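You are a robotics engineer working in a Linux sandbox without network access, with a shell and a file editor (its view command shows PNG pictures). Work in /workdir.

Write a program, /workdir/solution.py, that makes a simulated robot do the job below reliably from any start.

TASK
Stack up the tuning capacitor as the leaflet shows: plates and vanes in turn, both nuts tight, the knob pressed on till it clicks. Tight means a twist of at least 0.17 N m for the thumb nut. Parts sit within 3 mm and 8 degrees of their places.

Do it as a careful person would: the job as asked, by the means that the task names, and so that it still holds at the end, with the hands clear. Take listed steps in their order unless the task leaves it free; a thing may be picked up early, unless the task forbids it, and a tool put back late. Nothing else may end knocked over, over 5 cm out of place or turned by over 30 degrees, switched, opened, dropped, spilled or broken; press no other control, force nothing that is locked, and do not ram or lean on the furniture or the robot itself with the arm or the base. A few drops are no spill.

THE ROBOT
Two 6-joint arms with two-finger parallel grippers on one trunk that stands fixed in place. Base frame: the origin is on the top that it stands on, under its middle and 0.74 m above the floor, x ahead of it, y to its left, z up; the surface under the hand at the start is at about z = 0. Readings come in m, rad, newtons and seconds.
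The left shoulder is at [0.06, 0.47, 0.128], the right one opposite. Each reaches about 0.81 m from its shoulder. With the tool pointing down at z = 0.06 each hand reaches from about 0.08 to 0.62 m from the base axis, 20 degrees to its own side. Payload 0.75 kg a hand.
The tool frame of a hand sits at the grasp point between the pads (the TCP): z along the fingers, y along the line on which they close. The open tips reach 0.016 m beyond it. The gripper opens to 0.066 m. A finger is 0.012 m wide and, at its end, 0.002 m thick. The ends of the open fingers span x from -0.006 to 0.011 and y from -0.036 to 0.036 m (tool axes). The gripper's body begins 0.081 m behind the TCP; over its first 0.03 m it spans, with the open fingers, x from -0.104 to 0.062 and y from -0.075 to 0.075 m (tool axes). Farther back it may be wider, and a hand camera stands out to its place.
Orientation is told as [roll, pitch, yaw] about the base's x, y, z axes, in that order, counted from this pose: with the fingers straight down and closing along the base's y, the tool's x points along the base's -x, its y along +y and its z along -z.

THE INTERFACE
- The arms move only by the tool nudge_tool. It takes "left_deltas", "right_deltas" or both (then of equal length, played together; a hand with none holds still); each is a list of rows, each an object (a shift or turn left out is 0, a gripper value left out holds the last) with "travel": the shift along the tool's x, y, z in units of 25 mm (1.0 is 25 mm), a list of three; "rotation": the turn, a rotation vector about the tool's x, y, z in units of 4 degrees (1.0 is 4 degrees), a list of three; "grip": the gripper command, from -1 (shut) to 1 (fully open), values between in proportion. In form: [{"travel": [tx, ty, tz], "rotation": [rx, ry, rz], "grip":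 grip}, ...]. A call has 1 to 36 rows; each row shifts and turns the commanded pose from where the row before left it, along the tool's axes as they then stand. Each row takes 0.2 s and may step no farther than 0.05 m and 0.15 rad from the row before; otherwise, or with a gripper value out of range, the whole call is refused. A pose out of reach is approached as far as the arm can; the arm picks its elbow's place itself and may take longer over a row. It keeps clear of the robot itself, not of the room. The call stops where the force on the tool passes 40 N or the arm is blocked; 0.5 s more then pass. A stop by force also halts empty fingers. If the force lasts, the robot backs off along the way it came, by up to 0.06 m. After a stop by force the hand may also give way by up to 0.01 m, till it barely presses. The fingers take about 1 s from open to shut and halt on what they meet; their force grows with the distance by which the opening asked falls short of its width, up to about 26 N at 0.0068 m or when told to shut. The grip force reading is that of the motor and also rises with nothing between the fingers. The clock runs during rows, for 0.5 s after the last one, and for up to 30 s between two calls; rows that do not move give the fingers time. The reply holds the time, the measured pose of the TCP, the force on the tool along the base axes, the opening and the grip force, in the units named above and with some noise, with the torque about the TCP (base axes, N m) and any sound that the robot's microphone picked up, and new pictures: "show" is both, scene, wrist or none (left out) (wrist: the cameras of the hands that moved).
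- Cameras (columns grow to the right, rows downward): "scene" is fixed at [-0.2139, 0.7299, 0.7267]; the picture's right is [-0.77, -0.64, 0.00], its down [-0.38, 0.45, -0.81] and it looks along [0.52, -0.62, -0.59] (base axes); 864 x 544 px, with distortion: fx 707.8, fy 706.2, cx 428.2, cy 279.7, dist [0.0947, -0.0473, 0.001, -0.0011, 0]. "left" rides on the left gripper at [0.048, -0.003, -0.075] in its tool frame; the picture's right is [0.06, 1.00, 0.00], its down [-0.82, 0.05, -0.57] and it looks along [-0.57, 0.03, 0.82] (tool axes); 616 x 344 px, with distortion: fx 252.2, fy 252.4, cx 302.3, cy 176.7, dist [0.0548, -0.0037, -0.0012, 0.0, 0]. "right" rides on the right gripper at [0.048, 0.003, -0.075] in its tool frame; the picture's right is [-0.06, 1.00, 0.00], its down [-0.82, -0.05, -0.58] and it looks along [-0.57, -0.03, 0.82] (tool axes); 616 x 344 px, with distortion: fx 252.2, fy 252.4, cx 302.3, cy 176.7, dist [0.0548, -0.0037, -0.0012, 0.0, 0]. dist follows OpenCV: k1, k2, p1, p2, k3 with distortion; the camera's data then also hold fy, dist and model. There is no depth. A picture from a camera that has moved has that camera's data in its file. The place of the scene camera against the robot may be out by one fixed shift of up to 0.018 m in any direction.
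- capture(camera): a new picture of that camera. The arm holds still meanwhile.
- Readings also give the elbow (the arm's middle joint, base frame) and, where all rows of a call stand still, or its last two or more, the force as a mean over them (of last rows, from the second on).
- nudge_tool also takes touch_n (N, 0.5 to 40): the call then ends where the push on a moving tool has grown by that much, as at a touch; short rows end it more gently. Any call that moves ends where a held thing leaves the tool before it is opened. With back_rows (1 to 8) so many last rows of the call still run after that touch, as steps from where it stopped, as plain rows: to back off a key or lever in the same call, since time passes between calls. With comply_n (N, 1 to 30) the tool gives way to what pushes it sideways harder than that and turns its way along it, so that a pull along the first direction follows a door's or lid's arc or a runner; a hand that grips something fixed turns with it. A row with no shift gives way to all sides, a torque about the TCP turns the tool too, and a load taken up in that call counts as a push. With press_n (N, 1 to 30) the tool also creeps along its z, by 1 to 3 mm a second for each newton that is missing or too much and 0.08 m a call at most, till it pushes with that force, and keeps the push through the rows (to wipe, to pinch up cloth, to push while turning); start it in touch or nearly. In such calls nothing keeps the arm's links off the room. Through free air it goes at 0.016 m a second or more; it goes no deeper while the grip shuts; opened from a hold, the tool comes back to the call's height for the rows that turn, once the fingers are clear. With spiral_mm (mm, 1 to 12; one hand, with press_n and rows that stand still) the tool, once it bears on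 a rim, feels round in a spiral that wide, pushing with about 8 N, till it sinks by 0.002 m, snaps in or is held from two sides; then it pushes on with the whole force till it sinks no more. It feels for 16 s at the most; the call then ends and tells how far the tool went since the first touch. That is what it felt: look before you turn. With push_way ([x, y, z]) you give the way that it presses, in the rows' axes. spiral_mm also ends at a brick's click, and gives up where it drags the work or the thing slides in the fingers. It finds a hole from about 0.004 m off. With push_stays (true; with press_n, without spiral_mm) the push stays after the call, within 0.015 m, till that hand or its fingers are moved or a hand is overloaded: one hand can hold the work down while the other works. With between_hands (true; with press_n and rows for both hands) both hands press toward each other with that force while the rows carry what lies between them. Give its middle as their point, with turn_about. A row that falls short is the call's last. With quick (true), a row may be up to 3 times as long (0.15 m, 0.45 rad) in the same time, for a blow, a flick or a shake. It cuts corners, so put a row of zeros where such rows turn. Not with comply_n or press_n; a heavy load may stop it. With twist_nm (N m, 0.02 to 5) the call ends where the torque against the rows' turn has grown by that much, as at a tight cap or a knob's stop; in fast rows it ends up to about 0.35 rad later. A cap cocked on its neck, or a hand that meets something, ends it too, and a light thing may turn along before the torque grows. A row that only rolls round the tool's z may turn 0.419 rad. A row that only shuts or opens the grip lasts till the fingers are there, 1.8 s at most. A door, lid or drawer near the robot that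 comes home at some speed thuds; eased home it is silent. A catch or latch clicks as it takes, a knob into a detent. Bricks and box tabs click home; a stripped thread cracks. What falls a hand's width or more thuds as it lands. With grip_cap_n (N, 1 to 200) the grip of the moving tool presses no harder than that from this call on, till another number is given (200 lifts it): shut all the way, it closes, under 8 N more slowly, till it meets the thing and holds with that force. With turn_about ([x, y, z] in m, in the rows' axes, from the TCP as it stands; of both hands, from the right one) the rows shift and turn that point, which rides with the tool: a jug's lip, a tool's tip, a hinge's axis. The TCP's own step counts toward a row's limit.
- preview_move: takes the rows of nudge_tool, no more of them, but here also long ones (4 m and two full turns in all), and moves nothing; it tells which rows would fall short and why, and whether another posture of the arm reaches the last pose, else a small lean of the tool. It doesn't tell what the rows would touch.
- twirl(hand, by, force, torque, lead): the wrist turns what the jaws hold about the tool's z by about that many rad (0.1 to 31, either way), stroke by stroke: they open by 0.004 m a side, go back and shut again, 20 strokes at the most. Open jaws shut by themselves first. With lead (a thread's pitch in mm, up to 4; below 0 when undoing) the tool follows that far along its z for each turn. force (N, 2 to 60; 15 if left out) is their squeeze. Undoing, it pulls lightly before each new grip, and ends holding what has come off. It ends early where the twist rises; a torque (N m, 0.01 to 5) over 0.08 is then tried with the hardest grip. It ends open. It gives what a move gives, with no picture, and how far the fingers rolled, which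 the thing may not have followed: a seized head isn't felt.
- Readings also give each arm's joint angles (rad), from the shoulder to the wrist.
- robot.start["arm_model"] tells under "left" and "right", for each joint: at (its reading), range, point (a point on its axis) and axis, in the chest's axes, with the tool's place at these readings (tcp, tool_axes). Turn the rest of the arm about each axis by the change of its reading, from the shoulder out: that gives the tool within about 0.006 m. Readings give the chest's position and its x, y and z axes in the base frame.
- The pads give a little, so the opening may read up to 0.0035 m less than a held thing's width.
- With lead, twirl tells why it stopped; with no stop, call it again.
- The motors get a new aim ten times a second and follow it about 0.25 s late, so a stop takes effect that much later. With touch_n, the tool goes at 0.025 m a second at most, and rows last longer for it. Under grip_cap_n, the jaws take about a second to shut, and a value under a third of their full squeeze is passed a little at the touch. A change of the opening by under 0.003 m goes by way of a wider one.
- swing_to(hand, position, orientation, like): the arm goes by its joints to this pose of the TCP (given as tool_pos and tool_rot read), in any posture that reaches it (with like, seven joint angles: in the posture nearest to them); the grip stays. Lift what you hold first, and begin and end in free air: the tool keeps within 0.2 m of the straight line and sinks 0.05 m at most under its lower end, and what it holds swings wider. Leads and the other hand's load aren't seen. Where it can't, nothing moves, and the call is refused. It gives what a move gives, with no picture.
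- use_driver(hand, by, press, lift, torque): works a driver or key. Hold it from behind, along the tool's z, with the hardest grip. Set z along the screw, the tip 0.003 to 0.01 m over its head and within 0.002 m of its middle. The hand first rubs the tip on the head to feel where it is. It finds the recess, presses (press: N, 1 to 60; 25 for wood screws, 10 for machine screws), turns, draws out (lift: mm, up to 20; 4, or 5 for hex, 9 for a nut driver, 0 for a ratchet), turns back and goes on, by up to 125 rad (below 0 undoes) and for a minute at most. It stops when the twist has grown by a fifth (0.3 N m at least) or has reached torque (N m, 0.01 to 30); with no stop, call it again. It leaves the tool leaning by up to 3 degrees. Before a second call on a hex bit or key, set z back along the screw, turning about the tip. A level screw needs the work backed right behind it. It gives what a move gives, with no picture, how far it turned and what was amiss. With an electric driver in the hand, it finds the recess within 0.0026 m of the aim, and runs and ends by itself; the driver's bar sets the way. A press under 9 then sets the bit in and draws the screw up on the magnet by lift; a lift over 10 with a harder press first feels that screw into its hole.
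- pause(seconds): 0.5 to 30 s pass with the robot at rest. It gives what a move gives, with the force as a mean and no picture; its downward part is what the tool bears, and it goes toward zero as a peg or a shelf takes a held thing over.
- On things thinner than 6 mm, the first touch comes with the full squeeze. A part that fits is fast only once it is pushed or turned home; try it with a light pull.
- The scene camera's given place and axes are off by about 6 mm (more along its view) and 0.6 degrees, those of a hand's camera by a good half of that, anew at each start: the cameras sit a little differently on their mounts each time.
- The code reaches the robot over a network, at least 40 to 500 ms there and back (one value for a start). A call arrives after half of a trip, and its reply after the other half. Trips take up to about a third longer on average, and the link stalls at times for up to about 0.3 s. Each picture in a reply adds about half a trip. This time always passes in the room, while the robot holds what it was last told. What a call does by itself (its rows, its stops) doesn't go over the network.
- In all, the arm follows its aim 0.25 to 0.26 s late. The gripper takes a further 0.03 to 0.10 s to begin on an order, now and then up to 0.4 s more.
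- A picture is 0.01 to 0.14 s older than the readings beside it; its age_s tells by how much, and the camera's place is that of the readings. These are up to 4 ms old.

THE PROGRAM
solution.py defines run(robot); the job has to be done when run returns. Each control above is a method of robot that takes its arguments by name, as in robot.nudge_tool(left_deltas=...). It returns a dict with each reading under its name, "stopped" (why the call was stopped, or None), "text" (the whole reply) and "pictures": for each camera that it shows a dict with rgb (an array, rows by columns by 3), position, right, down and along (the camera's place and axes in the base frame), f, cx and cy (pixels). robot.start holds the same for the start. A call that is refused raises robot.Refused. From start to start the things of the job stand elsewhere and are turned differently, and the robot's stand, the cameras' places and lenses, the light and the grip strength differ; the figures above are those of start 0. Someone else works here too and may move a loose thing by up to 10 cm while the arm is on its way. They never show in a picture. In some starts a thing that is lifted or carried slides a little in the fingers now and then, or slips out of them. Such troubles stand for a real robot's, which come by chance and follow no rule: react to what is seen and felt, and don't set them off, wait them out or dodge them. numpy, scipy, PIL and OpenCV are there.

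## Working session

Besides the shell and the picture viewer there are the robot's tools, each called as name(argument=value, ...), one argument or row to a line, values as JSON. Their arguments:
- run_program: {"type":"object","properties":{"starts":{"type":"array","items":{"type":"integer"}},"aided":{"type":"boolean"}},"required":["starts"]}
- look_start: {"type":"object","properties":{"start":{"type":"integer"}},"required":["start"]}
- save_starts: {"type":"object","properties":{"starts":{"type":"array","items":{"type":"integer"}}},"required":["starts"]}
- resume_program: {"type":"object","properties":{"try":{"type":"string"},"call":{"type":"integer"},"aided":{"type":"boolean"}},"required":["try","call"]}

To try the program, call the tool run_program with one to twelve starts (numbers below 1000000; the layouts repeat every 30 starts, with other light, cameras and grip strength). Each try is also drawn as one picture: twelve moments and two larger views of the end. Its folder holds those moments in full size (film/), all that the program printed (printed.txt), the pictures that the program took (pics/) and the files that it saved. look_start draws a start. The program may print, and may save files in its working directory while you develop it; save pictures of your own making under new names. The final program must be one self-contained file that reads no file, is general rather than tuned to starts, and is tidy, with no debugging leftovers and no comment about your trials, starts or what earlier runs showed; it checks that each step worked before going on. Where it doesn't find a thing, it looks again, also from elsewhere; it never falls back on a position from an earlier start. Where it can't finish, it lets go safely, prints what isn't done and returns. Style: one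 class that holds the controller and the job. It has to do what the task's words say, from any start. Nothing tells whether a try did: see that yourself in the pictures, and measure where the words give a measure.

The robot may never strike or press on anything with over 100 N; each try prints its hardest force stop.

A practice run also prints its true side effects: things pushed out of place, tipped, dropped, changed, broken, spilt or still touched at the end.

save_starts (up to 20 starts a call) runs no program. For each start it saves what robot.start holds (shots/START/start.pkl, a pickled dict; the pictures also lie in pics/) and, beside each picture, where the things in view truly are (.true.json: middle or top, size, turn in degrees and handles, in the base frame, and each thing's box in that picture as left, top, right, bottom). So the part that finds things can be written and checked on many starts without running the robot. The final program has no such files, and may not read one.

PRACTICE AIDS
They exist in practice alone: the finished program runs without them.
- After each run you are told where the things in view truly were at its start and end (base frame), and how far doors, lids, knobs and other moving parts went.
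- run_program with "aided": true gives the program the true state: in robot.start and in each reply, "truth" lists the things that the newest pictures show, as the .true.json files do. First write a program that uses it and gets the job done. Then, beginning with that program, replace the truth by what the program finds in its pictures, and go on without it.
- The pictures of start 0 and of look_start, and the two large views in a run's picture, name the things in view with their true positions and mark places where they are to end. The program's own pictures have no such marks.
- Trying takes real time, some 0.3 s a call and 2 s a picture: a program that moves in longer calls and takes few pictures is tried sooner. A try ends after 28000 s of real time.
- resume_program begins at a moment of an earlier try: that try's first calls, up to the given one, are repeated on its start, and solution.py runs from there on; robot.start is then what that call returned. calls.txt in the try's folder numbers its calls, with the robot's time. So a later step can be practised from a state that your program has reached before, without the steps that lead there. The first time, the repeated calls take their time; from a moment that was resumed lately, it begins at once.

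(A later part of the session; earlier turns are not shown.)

```bash
cd /workdir && cat src/m_motion.py src/n_see.py
```

```text
# ---------------------------------------------------------------- the controller and the job

OPEN = 0.066


class CapacitorJob:
    def __init__(self, robot):
        self.robot = robot
        self.reply = robot.start
        self.arms = [self.new_arm('left', (-1, 1, 1, -1, 1, -1)), self.new_arm('right', (1, 1, 1, 1, 1, 1))]
        self.note(robot.start)
        self.sightings, self.marks = [], []
        self.base = None
        self.leaflet = None
        self.back_wall, self.side_wall = 0.68, -0.6
        self.mat = np.zeros(GRID.shape[:2], bool)
        self.parts = []
        self.stack = []

    def new_arm(self, hand, signs):
        start = self.robot.start
        shoulder = np.add(start['chest position'], start['arm_model'][hand]['point'][1])
        seat = inv(read_pose(start, hand)) @ view_of(start['pictures'][hand]).T
        q = inverse(shoulder, read_pose(start, hand))
        return Record(hand=hand, shoulder=shoulder, signs=np.array(signs), side=np.sign(shoulder[1]), seat=seat,
                      errors=np.zeros(21), q=q, aim=q, aim_known=False, width=0.0, load=None)

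    # ------------------------------------------------------------ moving

    def note(self, reply):
        self.reply = reply
        for arm in self.arms:
            angles = np.delete(reply[arm.hand + '_joint angles'], 2) * arm.signs
            finer = inverse(arm.shoulder, read_pose(reply, arm.hand))
            arm.q = finer if finer is not None and np.abs(finer - angles).max() < 0.02 else angles
            arm.width = reply[arm.hand + '_grip_width']
        if reply['stopped']: self.say('STOPPED', reply['stopped'])  #dbg
        return reply

    def swing(self, arm, q):
        """Swings to the joint angles q, which also makes the commanded pose known again."""
        aim = q - DROOP * weight_torques(q)
        T = forward(arm.shoulder, aim)
        self.note(self.robot.swing_to(hand=arm.hand, position=T[:3, 3].tolist(),
                                      orientation=Rotation.from_matrix(T[:3, :3] @ DOWN).as_euler('xyz').tolist(),
                                      like=np.insert(aim * arm.signs, 2, 0).tolist()))
        arm.aim_known = not self.reply['stopped']
        arm.aim = aim if arm.aim_known else arm.q

    def send(self, arm, aims, stride=0.04, still=1, grip=None, **options):
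        """Leads the motors' aim through these joint angles; tells whether the arm went unhindered."""
        path = [arm.aim]
        for aim in aims:
            path += joint_steps(arm.shoulder, path[-1], aim, stride, min(0.135, 5 * stride))
        path += path[-1:] * still
        rows = rows_between([forward(arm.shoulder, q) for q in path])
        if grip is not None:
            rows[0]['grip'] = float(np.clip(2 * grip / OPEN - 1, -1, 1))
        for first in range(0, len(rows), 36):
            chosen = options if first + 36 >= len(rows) else {k: v for k, v in options.items() if k != 'show'}
            self.note(self.robot.nudge_tool(**{arm.hand + '_deltas': rows[first:first + 36]}, **chosen))
            if self.reply['stopped']:
                arm.aim, arm.aim_known = arm.q, False
                return False
        arm.aim = path[-1]
        return True

    def move(self, arm, readings, **options):
        """Goes through these joint readings, aiming beyond each for the joints' sag and friction."""
        aims, before = [], arm.q
        for q in readings:
            aims.append(q - DROOP * weight_torques(q) + LAG * np.clip((q - before) / 0.002, -1, 1))
            before = q
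        return self.send(arm, aims, **options)

    def slide(self, arm, start, end, step=0.01, **options):
        """Moves the tool along the straight line between two poses, as far as that is in reach."""
        count = int(np.ceil(norm(end[:3, 3] - start[:3, 3]) / step + 1e-9))
        readings = [readings_for(arm, between(start, end, share)) for share in np.arange(1, count + 1) / count]
        return self.move(arm, [q for q in readings if q is not None], **options)

    def settle(self, arm, q, points, tolerance):
        """Comes down onto the readings q again and again till the tool's points lie within tolerance in x and y."""
        wanted = apply(true_tool(arm, q), points)
        aim = q - DROOP * weight_torques(q) + LAG
        for attempt in range(12):
            back = aim - LAG - (0.012, 0.025, 0.02, 0.025, 0.025, 0.025)
            if not self.send(arm, [back, back, aim], stride=0.012):
                return False
            miss = apply(true_tool(arm, arm.q), points) - wanted
            if np.linalg.norm(miss[:, :2], axis=1).max() < tolerance * (1 + 0.08 * attempt) and abs(miss[0, 2]) < 0.004:
                break
            aim = aim + (q - arm.q) / (attempt + 1.3)
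        self.say('settle', attempt + 1, miss.ravel() * 1e3)  #dbg
        return True

    def set_grip(self, arm, width):
        return self.send(arm, [], still=2, grip=width)

    # ------------------------------------------------------------ keeping clear

    def beyond_room(self, points, with_base=True):
        """How far each point is from the walls, the leaflet, the mast and the capacitor."""
        gaps = [self.back_wall - points[:, 0], points[:, 1] - self.side_wall,
                beyond_column(points, (0, 0), 0.03, 2.0), beyond_column(points, (0, 0), 0.056, 0.075)]
        if self.leaflet is not None:
            gaps.append(beyond_leaflet(points, self.leaflet))
        if with_base and self.base is not None:
            gaps.append(beyond_base(points, self.base))
        return np.min(gaps, 0)

    def clearance(self, arm, q, width=OPEN, load=None, with_base=True):
        """The least gap between the arm, with what it carries, and what it must not touch."""
        T = true_tool(arm, q)
        hand = hand_spheres(width)
        if load is not None:
            carried = apply(load.T, load.kind.points[::12])
            hand = np.vstack([hand, np.c_[carried, np.full(len(carried), 0.003)]])
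        centres, radii = apply(T, hand[:, :3]), hand[:, 3]
        links = link_spheres(arm, q)
        own = np.minimum.reduce([beyond_column(centres, arm.shoulder, 0.105, 0.02),
                                 beyond_column(centres, arm.shoulder, 0.06, 0.15),
                                 beyond_rod(centres, arm.shoulder, links[-1, :3], 0.02)])
        return min((np.minimum(self.beyond_room(centres, with_base), own) - radii).min(),
                   (self.beyond_room(links[:, :3]) - links[:, 3]).min(),
                   (centres[8:16, 2] - radii[8:16]).min() - 0.02)

    def route(self, arm, goal):
        """Joint readings to pass through on the way to goal; of several ways, the first that is clear enough."""
        def raised(q):
            T = true_tool(arm, q)
            rise = max(0.0, 0.165 - T[2, 3])
            above = readings_for(arm, shift(z=rise) @ T)
            return q - (0, rise / max(0.4, norm(T[:3, 3] - arm.shoulder)), 0, 0, 0, 0) if above is None else above

        def drawn_in(q, roll):
            return np.array([q[0], -0.1, 1.7, 0, 1.54, roll])

        def margin(q):
            height = true_tool(arm, q)[2, 3] - (0.05 if arm.load is None else 0.07)
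            return min(self.clearance(arm, q, max(arm.width, 0.03), arm.load), height)

        a, b = arm.q, goal
        inner = [drawn_in(a, a[5]), drawn_in(b, b[5])]
        ways = [[], [raised(a), raised(b)], [raised(a), inner[0], raised(b)], [raised(a), inner[1], raised(b)],
                inner, [raised(a), *inner, raised(b)], [raised(a), inner[0], drawn_in(b, a[5]), inner[1], raised(b)]]
        enough = min(0.025, margin(a), margin(b)) - 0.003
        margins = []
        for way in ways:
            stops = [a, *way, b]
            margins.append(min((margin(q) for one, other in zip(stops, stops[1:])
                                for q in joint_steps(arm.shoulder, one, other, 0.025, 0.2)), default=enough))
            if margins[-1] >= enough:
                break
        if max(margins) < enough: self.say('TIGHT ROUTE', enough, margins)  #dbg
        return [*ways[int(np.argmax(margins))], b]

    def travel(self, arm, goal, **options):
        if not arm.aim_known:
            self.swing(arm, arm.q)
        return self.move(arm, self.route(arm, goal), **options)

    def park(self, arm):
        home = np.array([-0.2 * arm.side, -0.3, 1.7, 0, 1.74, np.clip(arm.q[5], -1, 1)])
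        if np.abs(arm.q - home).max() > 0.08:
            self.travel(arm, home, still=0)

    def make_way(self, arm):
        for other in self.arms:
            if other is not arm:
                self.park(other)

    # ------------------------------------------------------------ seeing

    def look(self, arm, q=None, **options):
        """Travels to q, if given, and takes a picture with the hand's camera."""
        if q is None or not self.travel(arm, q, show='wrist', still=2, **options):
            self.send(arm, [], show='wrist')
        return self.wrist_view(arm, self.reply)

    def wrist_view(self, arm, reply):
        view = view_of(reply['pictures'][arm.hand])
        view.arm, view.q, view.width = arm, arm.q, arm.width
        view.T = true_tool(arm, arm.q) @ camera_seat(arm)
        mask_fingers(view, camera_seat(arm), max(arm.width, 0.002))
        view.mat = mat_mask(view)
        return view

    def survey(self, arm, turned=0.0):
        """Pictures from high up that together show this arm's half of the table."""
        self.make_way(arm)
        poses = [pose(rot_z(heading * arm.side + turned) @ DOWN, (x, y * arm.side, 0.3)) for x, y, heading in SURVEY]
        readings = [q for q in (readings_for(arm, T) for T in poses) if q is not None]
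        return [self.look(arm, q, grip=OPEN) for q in sorted(readings, key=lambda q: q[5])]

    def map_table(self, views):
        """Finds the bare mat, the walls at its edges and the leaflet, by what is now known of the arms."""
        for view in views:
            view.T = true_tool(view.arm, view.q) @ camera_seat(view.arm)
        self.mat = np.any([mat_at(view, GRID) > 0 for view in views], 0)
        solid = cv2.morphologyEx(self.mat.astype(np.uint8), cv2.MORPH_OPEN, np.ones((5, 5)))
        self.back_wall = GRID[solid.sum(1) > 25, 0, 0].max()
        self.side_wall = GRID[0, solid.sum(0) > 25, 1].min()
        self.leaflet = fit_leaflet(views)
        self.say('map', self.back_wall, self.side_wall, twist_of(self.leaflet))  #dbg

    def viewpoints(self, arm, target, distance, angle, margin):
        """Readings from which the camera sees target at this distance, this angle off the tool's axis."""
        outward = rot_z(np.arctan2(*(target - arm.shoulder)[1::-1]))
        sight = np.array([-np.sin(angle), 0, np.cos(angle)])
        found = []
        for lean, sideways in itertools.product((0, -0.35, 0.3, 0.6, 0.85), (0, -0.3, 0.3)):
            for heading in np.arange(-5, 6) * 0.55:
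                rot = outward @ turn((sideways, -lean, 0)) @ rot_z(heading) @ DOWN
                way = rot @ sight
                T = pose(rot, target - distance * way - rot @ arm.seat[:3, 3])
                q = readings_for(arm, T) if way[2] < -0.55 and T[2, 3] > 0.045 + margin else None
                if q is not None and self.clearance(arm, q) > margin:
                    found.append(Record(q=q, way=way, lean=np.hypot(lean, sideways)))
        return found

    def sight_fingers(self, arm, view):
        """Measures how the camera sits on the hand from the outline of the fingers."""
        bare = Record(**{**vars(view), 'clear': np.pad(np.ones_like(view.clear)[4:-4, 4:-4], 4), 'responses': None})
        guesses = [inv(camera_seat(arm)) @ shift(z=z) for z in (-0.004, 0, 0.004)]
        fit = best_fit(bare, finger_shape(view.width), guesses, 20, [0.004] * 3 + [0.005] * 3)
        if fit is not None and fit.score > 0.55:
            self.sightings.append(sighting_of(view, fit, None, [0.0001] * 3 + [0.001] * 3))
        self.say('fingers', arm.hand, fit and fit.score)  #dbg

    def sight_base(self, view, doubt):
        """Fits the base in a wrist view, where it is expected within doubt (m); None if it is not there."""
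        T = inv(view.T) @ self.base
        steps = (-1, 0, 1) if doubt > 0.006 else (0,)
        guesses = [turned_about(T @ shift(z=0.5 * doubt * z), BASE.middle, turn(np.array(tip) * min(2 * doubt, 0.06)))
                   for z in steps for tip in itertools.product(steps, repeat=3)]
        span = min(doubt * view.f[0] / norm(T[:3, 3]) * 1.5 + 3, 60)
        fit = best_fit(view, BASE.shape, guesses, span, [0.01] * 3 + [0.1] * 3, self.stack_covers(view))
        self.say('base', view.arm.hand, fit and (fit.score, fit.count, twist_of(inv(T) @ fit.T) * 1e3))  #dbg
        return fit if fit is not None and fit.score > 0.5 and fit.count > 60 else None

    def stack_covers(self, view):
        return [(step.kind.shape, inv(view.T) @ self.base @ step.seat) for step in self.stack]

    def calibrate(self, arm, count, doubt):
        """Looks at the base from count sides, and learns from that where the base, the tool and the camera are."""
        taken, good = [], 0
        while good < count and len(taken) < count + 4:
            target = apply(self.base, (0, 0, 0.03))
            options = (self.viewpoints(arm, target, 0.22, 20 * DEG, 0.015 + doubt)
                       or self.viewpoints(arm, target, 0.3, 30 * DEG, 0.015 + doubt))
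            if not options:
                break
            scale = np.array([3, 2, 2, 2, 2, 0.8])
            if taken:
                choice = max(options, key=lambda o: min(norm((o.q - q) * scale) for q in taken) - o.lean + o.way[2] * -2)
            else:
                choice = min(options, key=lambda o: o.lean + o.way[2] + 0.2 * abs(o.q[5]))
            taken.append(choice.q)
            view = self.look(arm, choice.q, grip=OPEN)
            if sum(s.arm is arm and s.mark is None for s in self.sightings) < 3:
                self.sight_fingers(arm, view)
            fit = self.sight_base(view, doubt)
            if fit is not None:
                self.sightings.append(sighting_of(view, fit, len(self.marks) - 1, [0.0003] * 3 + [0.002] * 3))
                self.marks = adjust(self.arms, self.sightings, self.marks)
                self.base = self.marks[-1]
                good += 1
                doubt = max(0.005, doubt / 2.2)
        self.say('calibrated', arm.hand, arm.errors[:6] / DEG, arm.errors[12:15] * 1e3, twist_of(self.base))  #dbg
        return good >= min(count, 3)

    def locate(self, view, kind, T, doubt, thorough):
        """Fits a loose part that is expected within doubt (m) of T; thorough, it tries all leans and turns."""
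        middle = apply(T, kind.middle)
        if not thorough:
            rotations = [T[:3, :3] @ turn(tip) for tip in 0.1 * np.vstack([np.zeros(3), np.eye(3), -np.eye(3)])]
            heights = middle[2] + np.array([-0.003, 0.003])
        else:
            leans = (0.2, 0.45, 0.8, 1.57) if kind.round else (0.2, 0.42)
            tips = [np.eye(3)] + [turn(rot_z(a)[:, 0] * lean) for lean in leans for a in np.arange(8) * np.pi / 4]
            yaws = (0,) if kind.round else yaw_of(T) + np.array([-0.2, -0.1, 0, 0.1, 0.2])
            rotations = [tip @ rot_z(yaw) for tip in tips for yaw in yaws]
            heights = (0.006, 0.015, 0.024)
        back = inv(view.T)
        guesses = [back @ pose(rot, (*middle[:2], z) - rot @ kind.middle) for rot in rotations for z in heights]
        span = min(doubt * view.f[0] / norm(apply(back, middle)) + 3, 50)
        covers = [] if self.base is None else [(BASE.shape, back @ self.base)]
        fit = best_fit(view, kind.shape, guesses, span, [0.01] * 3 + [0.2] * 3, covers, 8)
        if kind.round:
            upright = [back @ shift(*middle[:2], z - kind.middle[2]) for z in heights]
            fit = plainer(best_fit(view, kind.shape, upright, span, [0.01] * 3 + [0.005] * 3, covers), fit)
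        self.say('locate', kind.name, fit and (fit.score, fit.count, apply(view.T @ fit.T, kind.middle), tilt_of(view.T @ fit.T) / DEG))  #dbg
        if fit is None or fit.score < kind.least_score or fit.count < 25:
            return None
        return placed_fit(view, kind, fit)

    def sight_part(self, view, part):
        """Improves what is known of a part's pose by a close view; tells whether the part is there."""
        seen = None if part.view is None else self.locate(view, part.kind, part.T, 0.005, False)
        if seen is None or seen.score < 0.7:
            fits = [seen, self.locate(view, part.kind, part.T, 0.015, True)]
            seen = max((fit for fit in fits if fit is not None), key=lambda fit: fit.score, default=None)
        if seen is None:
            return False
        seen = seen if part.spread is None else fuse(part.kind, part, seen)
        part.T, part.spread, part.score, part.view = seen.T, seen.spread, seen.score, view
        return True

    def base_below(self, view):
        """The base's pose as the hand over it sees it, past the part that it carries; None if it is not there."""
        load = view.arm.load
        covers = self.stack_covers(view) + ([] if load is None else [(load.kind.shape, inv(camera_seat(view.arm)) @ load.T)])
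        expected = inv(view.T) @ self.base
        sigma = (0.003, 0.003, 0.001, 0.004, 0.004, 0.03)
        fit = best_fit(view, BASE.shape, [expected @ flat(0, 0, yaw) for yaw in (-0.03, 0, 0.03)], 12, sigma, covers, 2)
        self.say('below', fit and (fit.score, fit.count, twist_of(inv(expected) @ fit.T) * 1e3))  #dbg
        return view.T @ fit.T if fit is not None and fit.score > 0.5 and fit.count > 30 else None

    def inspect_load(self, view, doubt):
        """Measures how the carried part sits in the hand; tells whether it is there."""
        arm, load = view.arm, view.arm.load
        seat = camera_seat(arm)
        contact = apply(inv(load.T), (0.003, 0, TIP - 0.004))
        tips = np.vstack([np.zeros(3), np.eye(3), -np.eye(3), 2 * np.eye(3)[:2], -2 * np.eye(3)[:2]]) * 20 * doubt
        guesses = [inv(seat) @ shift(z=z) @ turned_about(load.T, contact, turn(tip)) for tip in tips for z in (-doubt / 2, doubt / 2)]
        fit = best_fit(view, load.kind.shape, guesses, 3 + doubt * 3500, [0.003] * 3 + [0.1] * 3)
        if load.kind.round:
            fit = plainer(best_fit(view, load.kind.shape, guesses[:2], 3 + doubt * 3500, [0.003] * 3 + [0.005] * 3), fit)
        self.say('load', fit and (fit.score, fit.count, twist_of(inv(load.T) @ seat @ fit.T) * 1e3))  #dbg
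        if fit is None or fit.score < load.kind.least_score - 0.1 or fit.count < 15:
            return False
        load.T = seat @ fit.T
        return True
```

```bash
cd /workdir && cat src/o_hand.py src/p_mount.py exp/dbg.py exp/e7.py exp/e8.py dev.py tmp/v.py b.sh
```

```text
    # ------------------------------------------------------------ picking up

    def mounting(self, arm, step, held, width):
        """The best turn of a part that sits at held in the hand for going on at step; None if there is none."""
        kind, best = step.kind, None
        for angle in np.arange(12) * np.pi / 6 if kind.round else (0,):
            seated = self.base @ step.seat @ pose(rot_z(angle)) @ inv(held)
            lean = np.arccos(np.clip(-seated[2, 2], -1, 1))
            tips = apply(inv(self.base @ step.seat) @ seated, fingertips(width))
            off_axis = norm(held[:2, 3] + held[:2, 2] * kind.middle[2])
            if lean > kind.most_lean or tips[:, 2].min() < -0.007 or ((kind is NUT or kind is KNOB) and off_axis > 0.004):
                return None
            poses = [shift(z=z) @ seated for z in np.linspace(0, step.mouth + 0.012 - step.seat[2, 3], 4)]
            readings = [readings_for(arm, T) for T in poses]
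            if any(q is None for q in readings):
                continue
            pins = apply(self.base, PINS)
            gap = min(hand_gap(T, width + extra, pins) for T in poses for extra in (0, 0.008))
            room = min(self.clearance(arm, q, width + 0.01, with_base=False) for q in readings[::3])
            if gap > 0.001 and room > 0.005:
                q = readings[-1]
                cost = 300 * max(0, 0.005 - gap) + 0.1 * abs(q[5]) + 3 * max(0, 0.75 - q[2]) + 3 * max(0, abs(q[5]) - 2.7)
                cost += (kind is NUT) * 0.4 * (q[5] + 2.7)
                if best is None or cost < best.cost:
                    best = Record(cost=cost, angle=angle)
        return best

    def grasp_options(self, part):
        """All grips of a part, each with the leans that the hand may take, cheapest first."""
        kind, options = part.kind, []
        for index, grip in enumerate(kind.grips):
            upright = part.T @ grip.T
            contact = np.array([0.003 * (not kind.round), 0, grip.contact])
            slope = -np.arcsin(np.clip(upright[2, 1], -1, 1))
            for level, pitch in itertools.product((0, 0.5, 1) if abs(slope) > 0.06 else (0,), PITCHES):
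                T = turned_about(upright, contact, turn((-level * slope, 0, 0)) @ rot_y(pitch))
                lean = np.arccos(np.clip(-T[2, 2], -1, 1))
                opening = min(OPEN, grip.width + (0.014 if kind.round else 0.012))
                sunk = max(0.0, lowest_point(part) - apply(T, fingertips(opening))[:, 2].min())
                cost = (3 * abs(pitch) + 2 * abs(level * slope) + 1.5 * lean + 250 * sunk + grip.cost
                        + 2 * part.tried.count(index))
                if lean < 1.1:
                    options.append(Record(T=T, index=index, width=grip.width, opening=opening, cost=cost))
        return sorted(options, key=lambda option: option.cost)

    def plan_grasp(self, part, step, arms):
        """The best grasp of a part; with a step, one that lets the part go on there directly is preferred."""
        others = [apply(p.T, p.kind.points[::3]) for p in self.parts
                  if p is not part and norm(p.T[:3, 3] - part.T[:3, 3]) < 0.2]
        others = np.vstack([apply(self.base, PINS), apply(self.base, BASE.points), *others])
        best = None
        for option in self.grasp_options(part):
            if best is not None and option.cost > best.total:
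                break
            for arm in arms:
                ends = [readings_for(arm, option.T @ shift(z=z)) for z in (0.004, -0.035)]
                if any(q is None for q in ends):
                    continue
                room = min(self.clearance(arm, q, option.opening, with_base=False) for q in ends)
                gap = min(hand_gap(option.T @ shift(z=z), option.opening, others) for z in (0, -0.02))
                if room < 0.002:
                    continue
                q = ends[1]
                total = (option.cost + 60 * max(0, 0.02 - room) + 400 * max(0, 0.004 - gap) + 0.1 * abs(q[5])
                         + 3 * max(0, 0.75 - q[2]) + 0.15 * norm(q - arm.q) + self.landing_cost(part, option))
                if step is not None and (best is None or total < best.total):
                    mounting = self.mounting(arm, step, inv(option.T) @ part.T, option.width)
                    total += 4 if mounting is None else mounting.cost
                if best is None or total < best.total:
                    best = Record(**vars(option), arm=arm, total=total)
        if best: self.say('grasp', best.arm.hand, best.index, round(best.cost, 2), round(best.total, 2), np.arccos(-best.T[2, 2]) / DEG)  #dbg
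        return best

    def landing_cost(self, part, option):
        """Grows with the share of the fingertips that would come down on something that lies on the mat."""
        tips = apply(option.T, np.vstack([fingertips(option.opening + extra) for extra in (-0.004, 0.004, 0.01)]))
        if part.view is None or lowest_point(part) > 0.005:
            return 0.0
        return 2 * np.mean((mat_at(part.view, tips * (1, 1, 0)) < 0) & (tips[:, 2] < 0.01))

    def approach(self, plan):
        """The pose, backed off along the fingers, from which the hand goes in."""
        for back in (0.075, 0.055):
            q = readings_for(plan.arm, plan.T @ shift(z=-back))
            if q is not None and self.clearance(plan.arm, q, plan.opening) > 0.005:
                return plan.T @ shift(z=-back)
        return plan.T @ shift(z=-0.035)

    def pick(self, part, step=None):
        """Looks at a part from close by and picks it up; gives the arm that holds it, or None."""
        plan = self.plan_grasp(part, step, self.arms)
        for look in range(4):
            if plan is None:
                part.tried += [None] * 3
                return None
            before = plan
            self.make_way(plan.arm)
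            view = self.look(plan.arm, readings_for(plan.arm, self.approach(plan)), grip=OPEN)
            if not self.sight_part(view, part):
                self.lose(part, plan.arm)
                return None
            plan = self.plan_grasp(part, step, self.arms if look < 2 else [plan.arm])
            if plan is not None and plan.arm is before.arm and norm(turn_of(inv(before.T) @ plan.T)) < 0.3:
                return plan.arm if self.grasp(part, plan) else None
        part.tried.append(None)
        return None

    def grasp(self, part, plan):
        """Goes in from the approach, shuts the fingers and lifts; tells whether the part came along."""
        arm, kind = plan.arm, part.kind
        held = inv(plan.T) @ part.T
        self.slide(arm, true_tool(arm, arm.q), plan.T @ shift(z=-0.03), grip=plan.opening, still=2, show='wrist')
        before = apply(part.T, kind.middle)
        if not self.sight_part(self.wrist_view(arm, self.reply), part) and not kind.round:
            self.slide(arm, true_tool(arm, arm.q), self.approach(plan))
            self.lose(part, arm)
            return False
        moved = apply(part.T, kind.middle) - before
        goal = shift(*moved) @ plan.T
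        above = goal @ shift(z=-0.022)
        if norm(moved) > 0.008 or readings_for(arm, above) is None:
            self.slide(arm, true_tool(arm, arm.q), self.approach(plan))
            return False
        self.settle(arm, readings_for(arm, above), np.array([(0, 0, TIP)]), kind.aim_within)
        self.descend(arm, above, goal @ shift(z=kind.press))
        T = true_tool(arm, arm.q)
        self.say('at grasp', moved * 1e3, twist_of(inv(goal) @ T) * 1e3, self.reply[arm.hand + '_force'])  #dbg
        self.set_grip(arm, 0)
        part.tried.append(plan.index)
        self.say('shut', arm.width, plan.width)  #dbg
        if abs(arm.width - plan.width + 0.0015) < 0.0045:
            arm.load = Record(kind=kind, part=part, T=held, width=arm.width)
            self.parts = [other for other in self.parts if other is not part]
        else:
            self.set_grip(arm, plan.opening)
        self.slide(arm, T, self.approach(plan), show='none' if arm.load is None else 'wrist', still=2)
        return arm.load is not None and self.check_load(arm, 0.004) is not None

    def descend(self, arm, start, end, step=0.005, **options):
        """Goes on from a settled pose along a line, keeping the aim's offset so that no joint stirs needlessly."""
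        count = int(np.ceil(norm(end[:3, 3] - start[:3, 3]) / step + 1e-9))
        first = readings_for(arm, start)
        readings = [readings_for(arm, between(start, end, share)) for share in np.arange(1, count + 1) / count]
        aims = [arm.aim + q - first - 2 * LAG * np.clip((first - q) / 0.006, 0, 1) for q in readings if q is not None]
        return self.send(arm, aims, **options)

    def check_load(self, arm, doubt):
        """Measures the carried part anew and gives the view; a part that is gone or unclear is given up."""
        view = self.wrist_view(arm, self.reply) if arm.hand in (self.reply.get('pictures') or ()) else self.look(arm)
        if arm.width < arm.load.width - 0.012 or arm.width < 0.004:
            part, arm.load = arm.load.part, None
            part.T = shift(*true_tool(arm, arm.q)[:2, 3])
            self.lose(part, arm)
        elif self.inspect_load(view, doubt) or self.inspect_load(view, 0.01):
            return view
        else:
            self.put_down(arm)
        return None

    def lose(self, part, arm):
        self.say('LOST', part.kind.name)  #dbg
        self.parts = [other for other in self.parts if other is not part]

    # ------------------------------------------------------------ putting down

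    def free_spots(self, arm, radius, keep_off):
        """Places on the bare mat with room for a thing of this radius, the handiest first."""
        room = cv2.distanceTransform(self.mat.astype(np.uint8), cv2.DIST_L2, 3)[::5, ::5].ravel() * CELL
        spots = GRID[::5, ::5].reshape(-1, 3)
        for part in self.parts:
            room = np.minimum(room, np.linalg.norm(spots - apply(part.T, part.kind.middle), axis=1) - part.kind.radius)
        for centre in (self.base[:3, 3], *keep_off):
            room = np.minimum(room, np.linalg.norm(spots - centre, axis=1) - 0.11)
        cost = (np.linalg.norm(spots - true_tool(arm, arm.q)[:3, 3] * (1, 1, 0), axis=1)
                + 4 * np.maximum(0, np.abs(np.hypot(*(spots - arm.shoulder)[:, :2].T) - 0.37) - 0.11)
                + 15 * np.maximum(0, radius + 0.022 - room) + 3 * np.maximum(0, 0.09 - self.beyond_room(spots + 0.05 * UP)))
        return spots[np.argsort(cost)[:150]]

    def plan_put_down(self, arm, keep_off):
        """The tool's pose that sets the carried part on the mat as level as the hand's bulk allows."""
        load = arm.load
        level = inv(load.T)[:3, :3]
        lean = turn_of(align(level[:, 2], -UP))
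        for most in (0.6, 0.45, 0.3, 0.0):
            rot = turn(unit(lean) * max(0.0, norm(lean) - most)) @ level
            lowest = min(lowest_point(Record(kind=load.kind, T=pose(rot) @ load.T)), (fingertips(load.width) @ rot[2]).min())
            middle = rot @ apply(load.T, load.kind.middle) * (1, 1, 0)
            for spot in self.free_spots(arm, load.kind.radius, keep_off)[::3 if most else 1]:
                found = []
                for heading in np.arange(12) * np.pi / 6:
                    T = flat(*spot[:2], heading) @ pose(rot, -middle - lowest * UP)
                    ends = [readings_for(arm, shift(z=z) @ T) for z in (-0.003, 0.05)]
                    if all(q is not None and self.clearance(arm, q) > 0.004 for q in ends):
                        found.append((norm(ends[1] - arm.q), T))
                if found:
                    return min(found, key=lambda item: item[0])[1]
        return None

    def put_down(self, arm, keep_off=()):
        """Sets the carried part flat on a free piece of the mat, to be gripped anew from there."""
        load, T = arm.load, self.plan_put_down(arm, keep_off)
        self.say('put down', load.kind.name, T is not None and T[:3, 3])  #dbg
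        if T is None:
            raise Unfinished(f'there is no place to put the {load.kind.name} down')
        if self.travel(arm, readings_for(arm, shift(z=0.05) @ T), still=0):
            self.slide(arm, shift(z=0.05) @ T, shift(z=-0.002) @ T, step=0.007)
        T = true_tool(arm, arm.q)
        self.set_grip(arm, load.width + 0.014)
        arm.load = None
        self.slide(arm, T, shift(z=0.06) @ T, still=0)
        rests = T @ load.T
        self.parts.append(new_part(load.kind, flat(*rests[:2, 3], yaw_of(rests))))

    # ------------------------------------------------------------ putting parts on

    def mount(self, arm, step):
        """Threads the carried part onto its pins, brings it home and lets go; tells whether it is seated."""
        seat = self.thread(arm, step)
        if seat is None:
            return False
        load = arm.load
        if step.kind is NUT:
            self.tighten(arm)
        else:
            self.lower(arm, step, seat)
        if step.kind is KNOB:
            self.press_home(arm)
        self.release(arm, step)
        return self.check_seat(arm, step, load.part)

    def thread(self, arm, step):
        """Gets the carried part started on its pins; gives its seat as this arm feels it, or None."""
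        load, kind = arm.load, step.kind
        rise, angle = step.mouth - step.seat[2, 3], None

        def tool_at(height):
            return seat @ shift(z=rise + height) @ inv(load.T)

        for attempt in range(7):
            mounting = self.mounting(arm, step, load.T, load.width)
            if mounting is None:
                break
            if attempt == 0:
                angle = mounting.angle
                seat = self.base @ step.seat @ pose(rot_z(angle))
                high = readings_for(arm, tool_at(0.03))
                self.travel(arm, readings_for(arm, tool_at(0.012)) - (0, 0.035, 0, 0, 0, 0) if high is None else high, still=0)
            self.slide(arm, true_tool(arm, arm.q), tool_at(0.011), still=2, show='wrist')
            view = self.check_load(arm, 0.002)
            if view is None:
                return None
            base = self.base_below(view)
            if base is None:
                base = self.base
            seat = base @ step.seat @ pose(rot_z(angle))
            aside = shift(*(0.0009 * (attempt > 1) * rot_z(2.4 * attempt)[:, 0]))
            q = readings_for(arm, aside @ tool_at(0))
            if q is None:
                break
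            dip = np.array([0, 1 / norm(tool_at(0)[:2, 3] - arm.shoulder[:2]), 0, 0, 0, 0])
            self.settle(arm, q - 0.006 * dip, apply(load.T, kind.holes), kind.aim_within / 2)
            before = load.T
            self.say('over', self.offsets(arm, seat @ shift(z=rise)))  #dbg
            self.send(arm, [arm.aim + kind.plunge * dip], stride=0.003, still=2, show='wrist')
            if self.check_load(arm, 0.002) is None:
                return None
            holes = apply(inv(seat @ shift(z=rise)) @ true_tool(arm, arm.q) @ load.T, kind.holes)
< truncated lines 269-275 >
...     return None

    def offsets(self, arm, T):  #dbg
        return (apply(inv(T) @ true_tool(arm, arm.q) @ arm.load.T, arm.load.kind.holes) - arm.load.kind.holes).ravel() * 1e3  #dbg

    def lower(self, arm, step, seat):
        """Lets a started part down to its seat, in stages, so that a catch on the way is felt before it hurts."""
        def height():
            return apply(inv(seat) @ true_tool(arm, arm.q) @ arm.load.T, step.kind.holes)[:, 2].mean()

        def go(a, b):
            return self.slide(arm, *(seat @ shift(z=z) @ inv(arm.load.T) for z in (a, b)), step=0.006)

        goals = [-0.002]
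        if step.kind is VANE and step.seat[2, 3] < SQUARE_TOP - 0.015:
            goals.insert(0, SQUARE_TOP - 0.011 - step.seat[2, 3])
        for goal in goals:
            for attempt in range(4):
                go(height(), goal)
                self.say('lowered', goal, self.offsets(arm, seat), self.reply[arm.hand + '_force'])  #dbg
                if height() < max(goal, 0) + 0.0065 or step.kind is KNOB:
                    break
                go(height(), height() + 0.008)

    def release(self, arm, step):
        """Opens as wide as the pins allow and draws the hand up; the reply then holds a picture of the stack."""
        T, pins, width = true_tool(arm, arm.q), apply(self.base, PINS), arm.load.width
        extra = max((0.016, 0.012, 0.009), key=lambda e: min(hand_gap(T, width + e, pins), 0.002) + e / 10)
        self.set_grip(arm, width + extra)
        arm.load = None
        self.slide(arm, T, shift(z=SHAFT_TOP + 0.045 - T[2, 3]) @ T, still=0)

    def check_seat(self, arm, step, part):
        self.send(arm, [], still=2, grip=OPEN, show='wrist')
        view = self.wrist_view(arm, self.reply)
        base = self.base_below(view)
        seat = inv(view.T) @ (self.base if base is None else base) @ step.seat
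        fits = []
        for z in np.arange(0, step.mouth + 0.004 - step.seat[2, 3], 0.003):
            fit = fit_shape(view, step.kind.shape, seat @ shift(z=z), (0.0006, 0.0006, 0.003, 0.04, 0.04, 0.05), (3, 2, 1.5))
            fits.append(fit)
        fit = max(fits, key=lambda fit: fit.score)
        self.say('SEAT', step.kind.name, fit.score, fit.count, twist_of(inv(seat) @ fit.T) * 1e3, [round(f.score, 2) for f in fits])  #dbg
        return True


import pickle, time
class Spy:
    def __init__(s,r): s.r=r;s.start=r.start;s.Refused=r.Refused;s.log=[dict(r.start,tag='start')];s.tag='';s.extra={};s.txt=open('trace.txt','w');s.t0=time.time();s.np=0;s.truth={};s.job=None
    def __getattr__(s,n):
        def f(**k):
            r=getattr(s.r,n)(**k);e=dict(r,tag=s.tag,call=n,args={a:b for a,b in k.items() if 'deltas' not in a},**s.extra)
            if e.get('pictures'): e['pictures']={c:{k:v for k,v in p.items() if k!='rgb'} for c,p in e['pictures'].items()};s.np+=1
            if getattr(s,'job',None): e['state']=dict(errors={a.hand:a.errors for a in s.job.arms},base=s.job.base,load={a.hand:a.load and (a.load.kind.name,a.load.T) for a in s.job.arms})
            s.log.append(e)
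            for k in r:
                if 'sound' in k or 'hear' in k: s.say('SOUND',k,r[k])
            if n not in('nudge_tool','swing_to','capture'): s.say('TEXT',' | '.join(l for l in r['text'].split('\n') if not l.startswith(('left_','right_','chest'))))
            for t in r.get('truth') or []: s.truth[(t['name'],tuple(t['centre']))]=t
            return r
        return f
    def say(s,*a):
        def fm(x):
            if isinstance(x,(tuple,list)): return '('+' '.join(map(fm,x))+')'
            if isinstance(x,np.ndarray): return '['+' '.join((f'{v:.1f}' if np.abs(x).max()>.99 else f'{v:.4f}') for v in x.ravel())+']'
            if isinstance(x,float): return f'{x:.4f}' if abs(x)<.1 else f'{x:.2f}'
            return str(x)
        s.txt.write(f'{len(s.log)-1} {s.log[-1].get("t",0):.0f}s '+' '.join(map(fm,a))+'\n');s.txt.flush()
    def save(s):
        s.say('real time',time.time()-s.t0,'cpu',time.process_time(),'pictures',s.np)
        s.log[0]['pictures']={c:{} for c in s.log[0].get('pictures',{})}
        pickle.dump(s.log,open('log.pkl','wb'))
np.set_printoptions(linewidth=200,suppress=True,precision=4)
CapacitorJob.say=lambda self,*a: self.robot.say(*a)
KINDS={'notched plate':PLATE,'brass vane':VANE,'ceramic end plate':END_PLATE,'red collar':COLLAR,'thumb nut':NUT,'fluted black knob':KNOB}
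def true_parts(T):
    out=[]
    for t in T:
        if t['name'] in KINDS:
            k=KINDS[t['name']];R=rot_z(t['yaw']*DEG);m=k.middle*[1,1,0]+[0,0,t['size'][2]/2]
            p=new_part(k,pose(R,t['centre']-R@m));p.tilt=t['tilt']
            if not any(o.kind is k and norm(o.T[:3,3]-p.T[:3,3])<.01 for o in out): out.append(p)
    return out

def resumed(robot,folder,call):
    L=pickle.load(open('/workdir/runs/'+folder+'/log.pkl','rb'));st=L[call]['state'];n=int(folder.split('start')[1])
    first=dict(L[0]);first['pictures']={}
    import json,glob
    for h in('left','right'):
        f=sorted(glob.glob(f'/workdir/runs/{folder}/pics/000_{h}.json'))[0];p=json.load(open(f));p['rgb']=cv2.imread(f[:-4]+'png')[...,::-1].copy();first['pictures'][h]=p
    spy=Spy(robot);spy.start=first;j=CapacitorJob(spy);spy.job=j;j.note(robot.start);j.base=st['base'];j.marks=[j.base];j.leaflet=flat(.6,0,0)
    for a in j.arms:
        a.errors=st['errors'][a.hand];a.aim=a.q;l=st['load'][a.hand]
        if l:
            k=[k for k in KINDS.values() if k.name==l[0]][0];a.load=Record(kind=k,T=l[1],width=a.width,part=new_part(k,np.eye(4)))
    return spy,j
def near_truth(j,names,r=.07):
    return [(t['name'][:7],np.array(t['centre'])*1e3,t['yaw'],t['tilt']) for t in j.robot.log[-1].get('truth',[]) if t['name'] in names and norm(np.subtract(t['centre'][:2],j.base[:2,3]))<r]
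def near_truth(j,names):
    return [(t['name'][:7],t['centre'],t['yaw'],t['tilt']) for t in j.reply.get('truth',[]) if t['name'] in names and norm(np.subtract(t['centre'][:2],j.base[:2,3]))<.07]
def tighten(j,arm):
    for by in (6.3,12.6,31,31,31,31):
        z=true_tool(arm,arm.q)[2,3]
        j.note(j.robot.twirl(hand=arm.hand,by=by,lead=1.0,torque=.25));arm.aim,arm.aim_known=arm.q,False;text=j.reply['text'];st=j.reply['stopped']
        j.say('twirled',by,(true_tool(arm,arm.q)[2,3]-z)*1e3,arm.q,arm.width,j.reply[arm.hand+'_force'])
        j.robot.capture(camera=arm.hand);j.say([(t['centre'],t['yaw'],t['tilt']) for t in j.robot.log[-1]['truth'] if t['name']=='thumb nut'])
        if st: break
def press_home(j,arm):
    for n in (10,20,30):
        j.send(arm,[],still=8,press_n=n,show='wrist');arm.aim,arm.aim_known=arm.q,False
        j.say('pressed',n,true_tool(arm,arm.q)[2,3]*1e3,j.reply[arm.hand+'_force'],near_truth(j,['fluted black knob']),j.reply['text'][-200:])
        if 'click' in j.reply['text']: break
CapacitorJob.tighten=tighten;CapacitorJob.press_home=press_home
def run(robot):
    import traceback
    spy=Spy(robot);j=CapacitorJob(spy);spy.job=j;L,R=j.arms
    try:
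        spy.tag='survey';views=j.survey(L)+j.survey(R);j.map_table(views);spy.tag='calib'
        T=list(spy.truth.values());b=[t for t in T if t['name']=='capacitor base'][0];j.base=flat(*b['centre'][:2],b['yaw']*DEG);j.marks=[j.base]
        j.calibrate(R,5,.025);j.make_way(L);j.calibrate(L,5,.025);j.map_table(views)
        j.parts=true_parts(T);j.say([(p.kind.name,p.T[:3,3],p.tilt) for p in j.parts])
        for n,step in enumerate(assembly_steps()):
            spy.tag=f'step{n}'
            for attempt in range(5):
                j.say('=====',n,step.kind.name,attempt)
                C=[p for p in j.parts if p.kind is step.kind]
                if not C:
                    j.make_way(L);j.park(L);C=[p for p in true_parts(spy.capture(camera='scene')['truth']) if p.kind is step.kind and norm(p.T[:2,3]-j.base[:2,3])>.07];j.parts+=C
                part=min(C,key=lambda p:len(p.tried)+tilt_of(p.T));arm=j.pick(part,step)
                if arm is not None and j.mount(arm,step): break
            else: break
            j.stack.append(step);j.say('TRUTH',sorted(near_truth(j,KINDS),key=lambda t:t[1][2])[-2:])
        j.park(L);j.park(R)
    except Exception: j.say(traceback.format_exc())
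    finally: spy.save()
def tighten(j,arm):
    N=['thumb nut'];z=lambda:true_tool(arm,arm.q)[2,3]*1e3
    j.say('start',near_truth(j,N),z(),arm.q)
    n=int((2.85-arm.q[5])/.9)
    for k in range(n):
        j.send(arm,[arm.aim+(0,0,0,0,0,.9)],show='wrist');j.say('rolled',arm.q[5],z(),near_truth(j,N),j.reply[arm.hand+'_force'],j.reply[arm.hand+'_wrist_torque'])
    a=arm.aim
    j.send(arm,[a-(0,.05,0,0,0,0)],stride=.003,still=2,show='wrist');j.say('pulled',z(),near_truth(j,N),j.reply[arm.hand+'_force'])
    j.send(arm,[a],stride=.003,still=2,show='wrist');j.say('back',z(),near_truth(j,N),j.reply[arm.hand+'_force'])
    for by in (6.3,6.3,12.6,31,31):
        j.note(j.robot.twirl(hand=arm.hand,by=by,lead=1.0,torque=.25));arm.aim,arm.aim_known=arm.q,False;st=j.reply['stopped']
        j.say('twirled',by,z(),arm.q,arm.width,j.reply[arm.hand+'_force'])
        j.robot.capture(camera=arm.hand);j.say(near_truth(j,N,1))
        if st: break
CapacitorJob.tighten=tighten
def run(robot):
    import traceback
    if robot.start['t']<5:
        spy=Spy(robot);j=CapacitorJob(spy);a=j.arms[1];rng=np.random.default_rng(0);out=[]
        j.swing(a,np.array([.8,-.2,1.9,0,1.44,0]))
        while len(out)<260:
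            w=rng.uniform(-.3,1.7);lean=rng.uniform(-.3,.8);r=rng.uniform(.07,.15);z=rng.uniform(.015,.11)
            R=rot_z(w)@turn((rng.uniform(-.3,.3),lean,0))@rot_z(rng.uniform(-2.7,2.7))@DOWN
            Q=[inverse(a.shoulder,pose(R,a.shoulder*(1,1,0)+rot_z(w)@(x,0,z))) for x in np.arange(.27,.06,-.007)]
            Q=list(itertools.takewhile(lambda q:q is not None and np.all(q>LOWEST-.1) and np.all(q<HIGHEST+.1),Q))[:30]
            if len(Q)<5: continue
            path=[a.aim]+list(np.linspace(a.aim,Q[0],7)[1:-1])+Q
            try: t=robot.preview_move(right_deltas=rows_between([forward(a.shoulder,q) for q in path]))['text']
            except robot.Refused as e: t='REFUSED '+str(e)
            out.append((path,t))
        pickle.dump(out,open('prev.pkl','wb'));return
    spy,j=resumed(robot,'012_start9',246);steps=assembly_steps();j.stack=steps[:10];R=j.arms[1]
    try:
        R.load.T=pose(DOWN,R.load.T[:3,3]);j.look(R);j.check_load(R,.004);j.say(R.load.T[:3,3]*1e3);j.mount(R,steps[10])
    except Exception: j.say(traceback.format_exc())
    finally: spy.save()
import os; os.environ['OMP_NUM_THREADS']='1'; os.environ['OPENBLAS_NUM_THREADS']='1'
import glob,json,pickle,sys,time
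sys.path.insert(0,'/workdir')
from mont import mont
for _f in sorted(glob.glob('/workdir/src/*.py')):
    if os.path.basename(_f)<'m': exec(compile(open(_f).read(),_f,'exec'))
_j=''.join(open(f).read() for f in sorted(glob.glob('/workdir/src/*.py')) if os.path.basename(f)>='m')
if _j: open('/workdir/tmp/JOB.py','w').write(_j);exec(compile(_j,'/workdir/tmp/JOB.py','exec'))
np.set_printoptions(linewidth=200,suppress=True,precision=4)
def loadpic(path):
    p=json.load(open(path+'.json'));p['rgb']=cv2.imread(path+'.png')[...,::-1].copy();return p
def load(path): return view_of(loadpic(path))
def runlog(d):
    """log entries with 'files' = {camera: path}"""
    L=pickle.load(open(d+'/log.pkl','rb'));F={c:sorted(f[:-4] for f in glob.glob(f'{d}/pics/*_{c}.png')) for c in('left','right','scene')}
    for c in F: F[c].sort(key=lambda f:int(os.path.basename(f).split('_')[0]))
    for r in L: r['files']={c:F[c].pop(0) for c in r.get('pictures',{}) if F[c]}
    return L
def draw(v,items,sc=3,crop=True,pad=8):
    im=cv2.resize(v.rgb[...,::-1],None,fx=sc,fy=sc,interpolation=cv2.INTER_CUBIC);A=[]
    for k,(S,T,*cov) in enumerate(items):
        _,uv,_=seen_edges(v,S,T,*cov);A.append(uv)
        for u in (uv+.5)*sc-.5: cv2.circle(im,tuple((u*8).round().astype(int)),7,[(255,0,255),(255,255,0),(0,0,255),(255,0,0)][k%4],-1,cv2.LINE_AA,3)
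    uv=np.vstack(A) if A else []
    if crop and len(uv):
        a=np.maximum((uv.min(0)-pad)*sc,0).astype(int);b=((uv.max(0)+pad)*sc).astype(int);im=im[a[1]:b[1],a[0]:b[0]]
    return im
def truth(s):
    T={}
    for f in sorted(glob.glob(f'/workdir/shots/{s%30}/pics/*.true.json')):
        for t in json.load(open(f))['things']: T[(t['name'],tuple(t['centre']))]=t
    return list(T.values())
exec(open('dev.py').read())
def crop(f,c,r=45,sc=3):
    im=cv2.imread(f+'.png');im=cv2.copyMakeBorder(im,r,r,r,r,0);x,y=map(int,c);return cv2.resize(im[y:y+2*r,x:x+2*r],None,fx=sc,fy=sc,interpolation=cv2.INTER_CUBIC)
def pic(L,i): return list(L[i]['files'].values())[0]
def jobof(L):
    j=CapacitorJob.__new__(CapacitorJob);j.say=lambda *a:None;j.stack=[];j.parts=[];j.base=None
    j.arms=[Record(hand=h,shoulder=np.array([.06,.47*s,.128]),side=s,errors=np.zeros(21),load=None,seat=inv(read_pose(L[0],h))@load(L[0]['files'][h]).T) for h,s in(('left',1),('right',-1))]
    return j
def viewat(j,L,i,errors=None):
    r=L[i];h=list(r['files'])[0];a=j.arms[h=='right'];a.errors=(errors or r['state']['errors'])[h];k=i
    while h+'_tool_pos' not in L[k]: k-=1
    a.q=inverse(a.shoulder,read_pose(L[k],h));a.width=L[k][h+'_grip_width'];j.base=r['state']['base']
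    return j.wrist_view(a,{'pictures':{h:loadpic(r['files'][h])}})
def nearest(v,r,name):
    T=[t for t in r['truth'] if t['name']==name]
    return min(T,key=lambda t:norm(t['centre']-v.T[:3,3])) if T else None
def joint(V,Ts,make,par,free,sig,reaches=(3,2,2,1.5,1.5,1.5)):
    par=dict(par);Ts=list(Ts);T0=list(Ts)
    for reach in reaches:
        S=make(par);Sk=[make({**par,k:par[k]+.01}) for k in free];H=np.eye(len(free))*1.;g=np.zeros(len(free));R=[]
        for i,v in enumerate(V):
            Ts[i]=T=fit_shape(v,S,Ts[i],sig,(reach,),prior=T0[i]).T;eye=inv(T)[:3,3]
            P,tg,seen=outline(S,eye);pl=apply(T,P);uv=project(v,pl);seen&=shows(v,uv);al=project(v,pl+tg@T[:3,:3].T*1e-4)-uv;al/=np.linalg.norm(al,axis=1)[:,None]+1e-9
            P,uv,n=P[seen],uv[seen],np.c_[al[seen,1],-al[seen,0]];off,st=find_edges(v,uv,n,np.ceil(reach),.6*reach)
            J=((np.array([project(v,apply(T@twist(d),P)) for d in np.eye(6)*1e-5])-uv)*n).sum(2).T/1e-5
            K=((np.array([project(v,apply(T,outline(s,eye)[0][seen])) for s in Sk])-uv)*n).sum(2).T/.01
            w=np.minimum(st/15,1)/(1+(off/(.35*reach))**2)**2/.25;A=np.linalg.inv(J.T@(w[:,None]*J)+np.diag(1/np.square(sig)));B=K.T@(w[:,None]*J)
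            pr=J.T@(w*off)-twist_of(inv(T0[i])@T)/np.square(sig)
            H+=K.T@(w[:,None]*K)-B@A@B.T;g+=K.T@(w*off)-B@A@pr;R.append(off[st>0])
        x=np.linalg.solve(H,g)*1.3
        for k,d in zip(free,x): par[k]+=d
    sd=np.sqrt(np.diag(np.linalg.inv(H)))
    print(' '.join(f'{k}={par[k]:.2f}({s:.2f})' for k,s in zip(free,sd)),'mad',np.median(np.abs(np.concatenate(R))).round(3))
    return par,Ts
#!/bin/bash
cd /workdir; cat src/*.py exp/dbg.py exp/$1.py > solution.py; python3 -m py_compile solution.py
```

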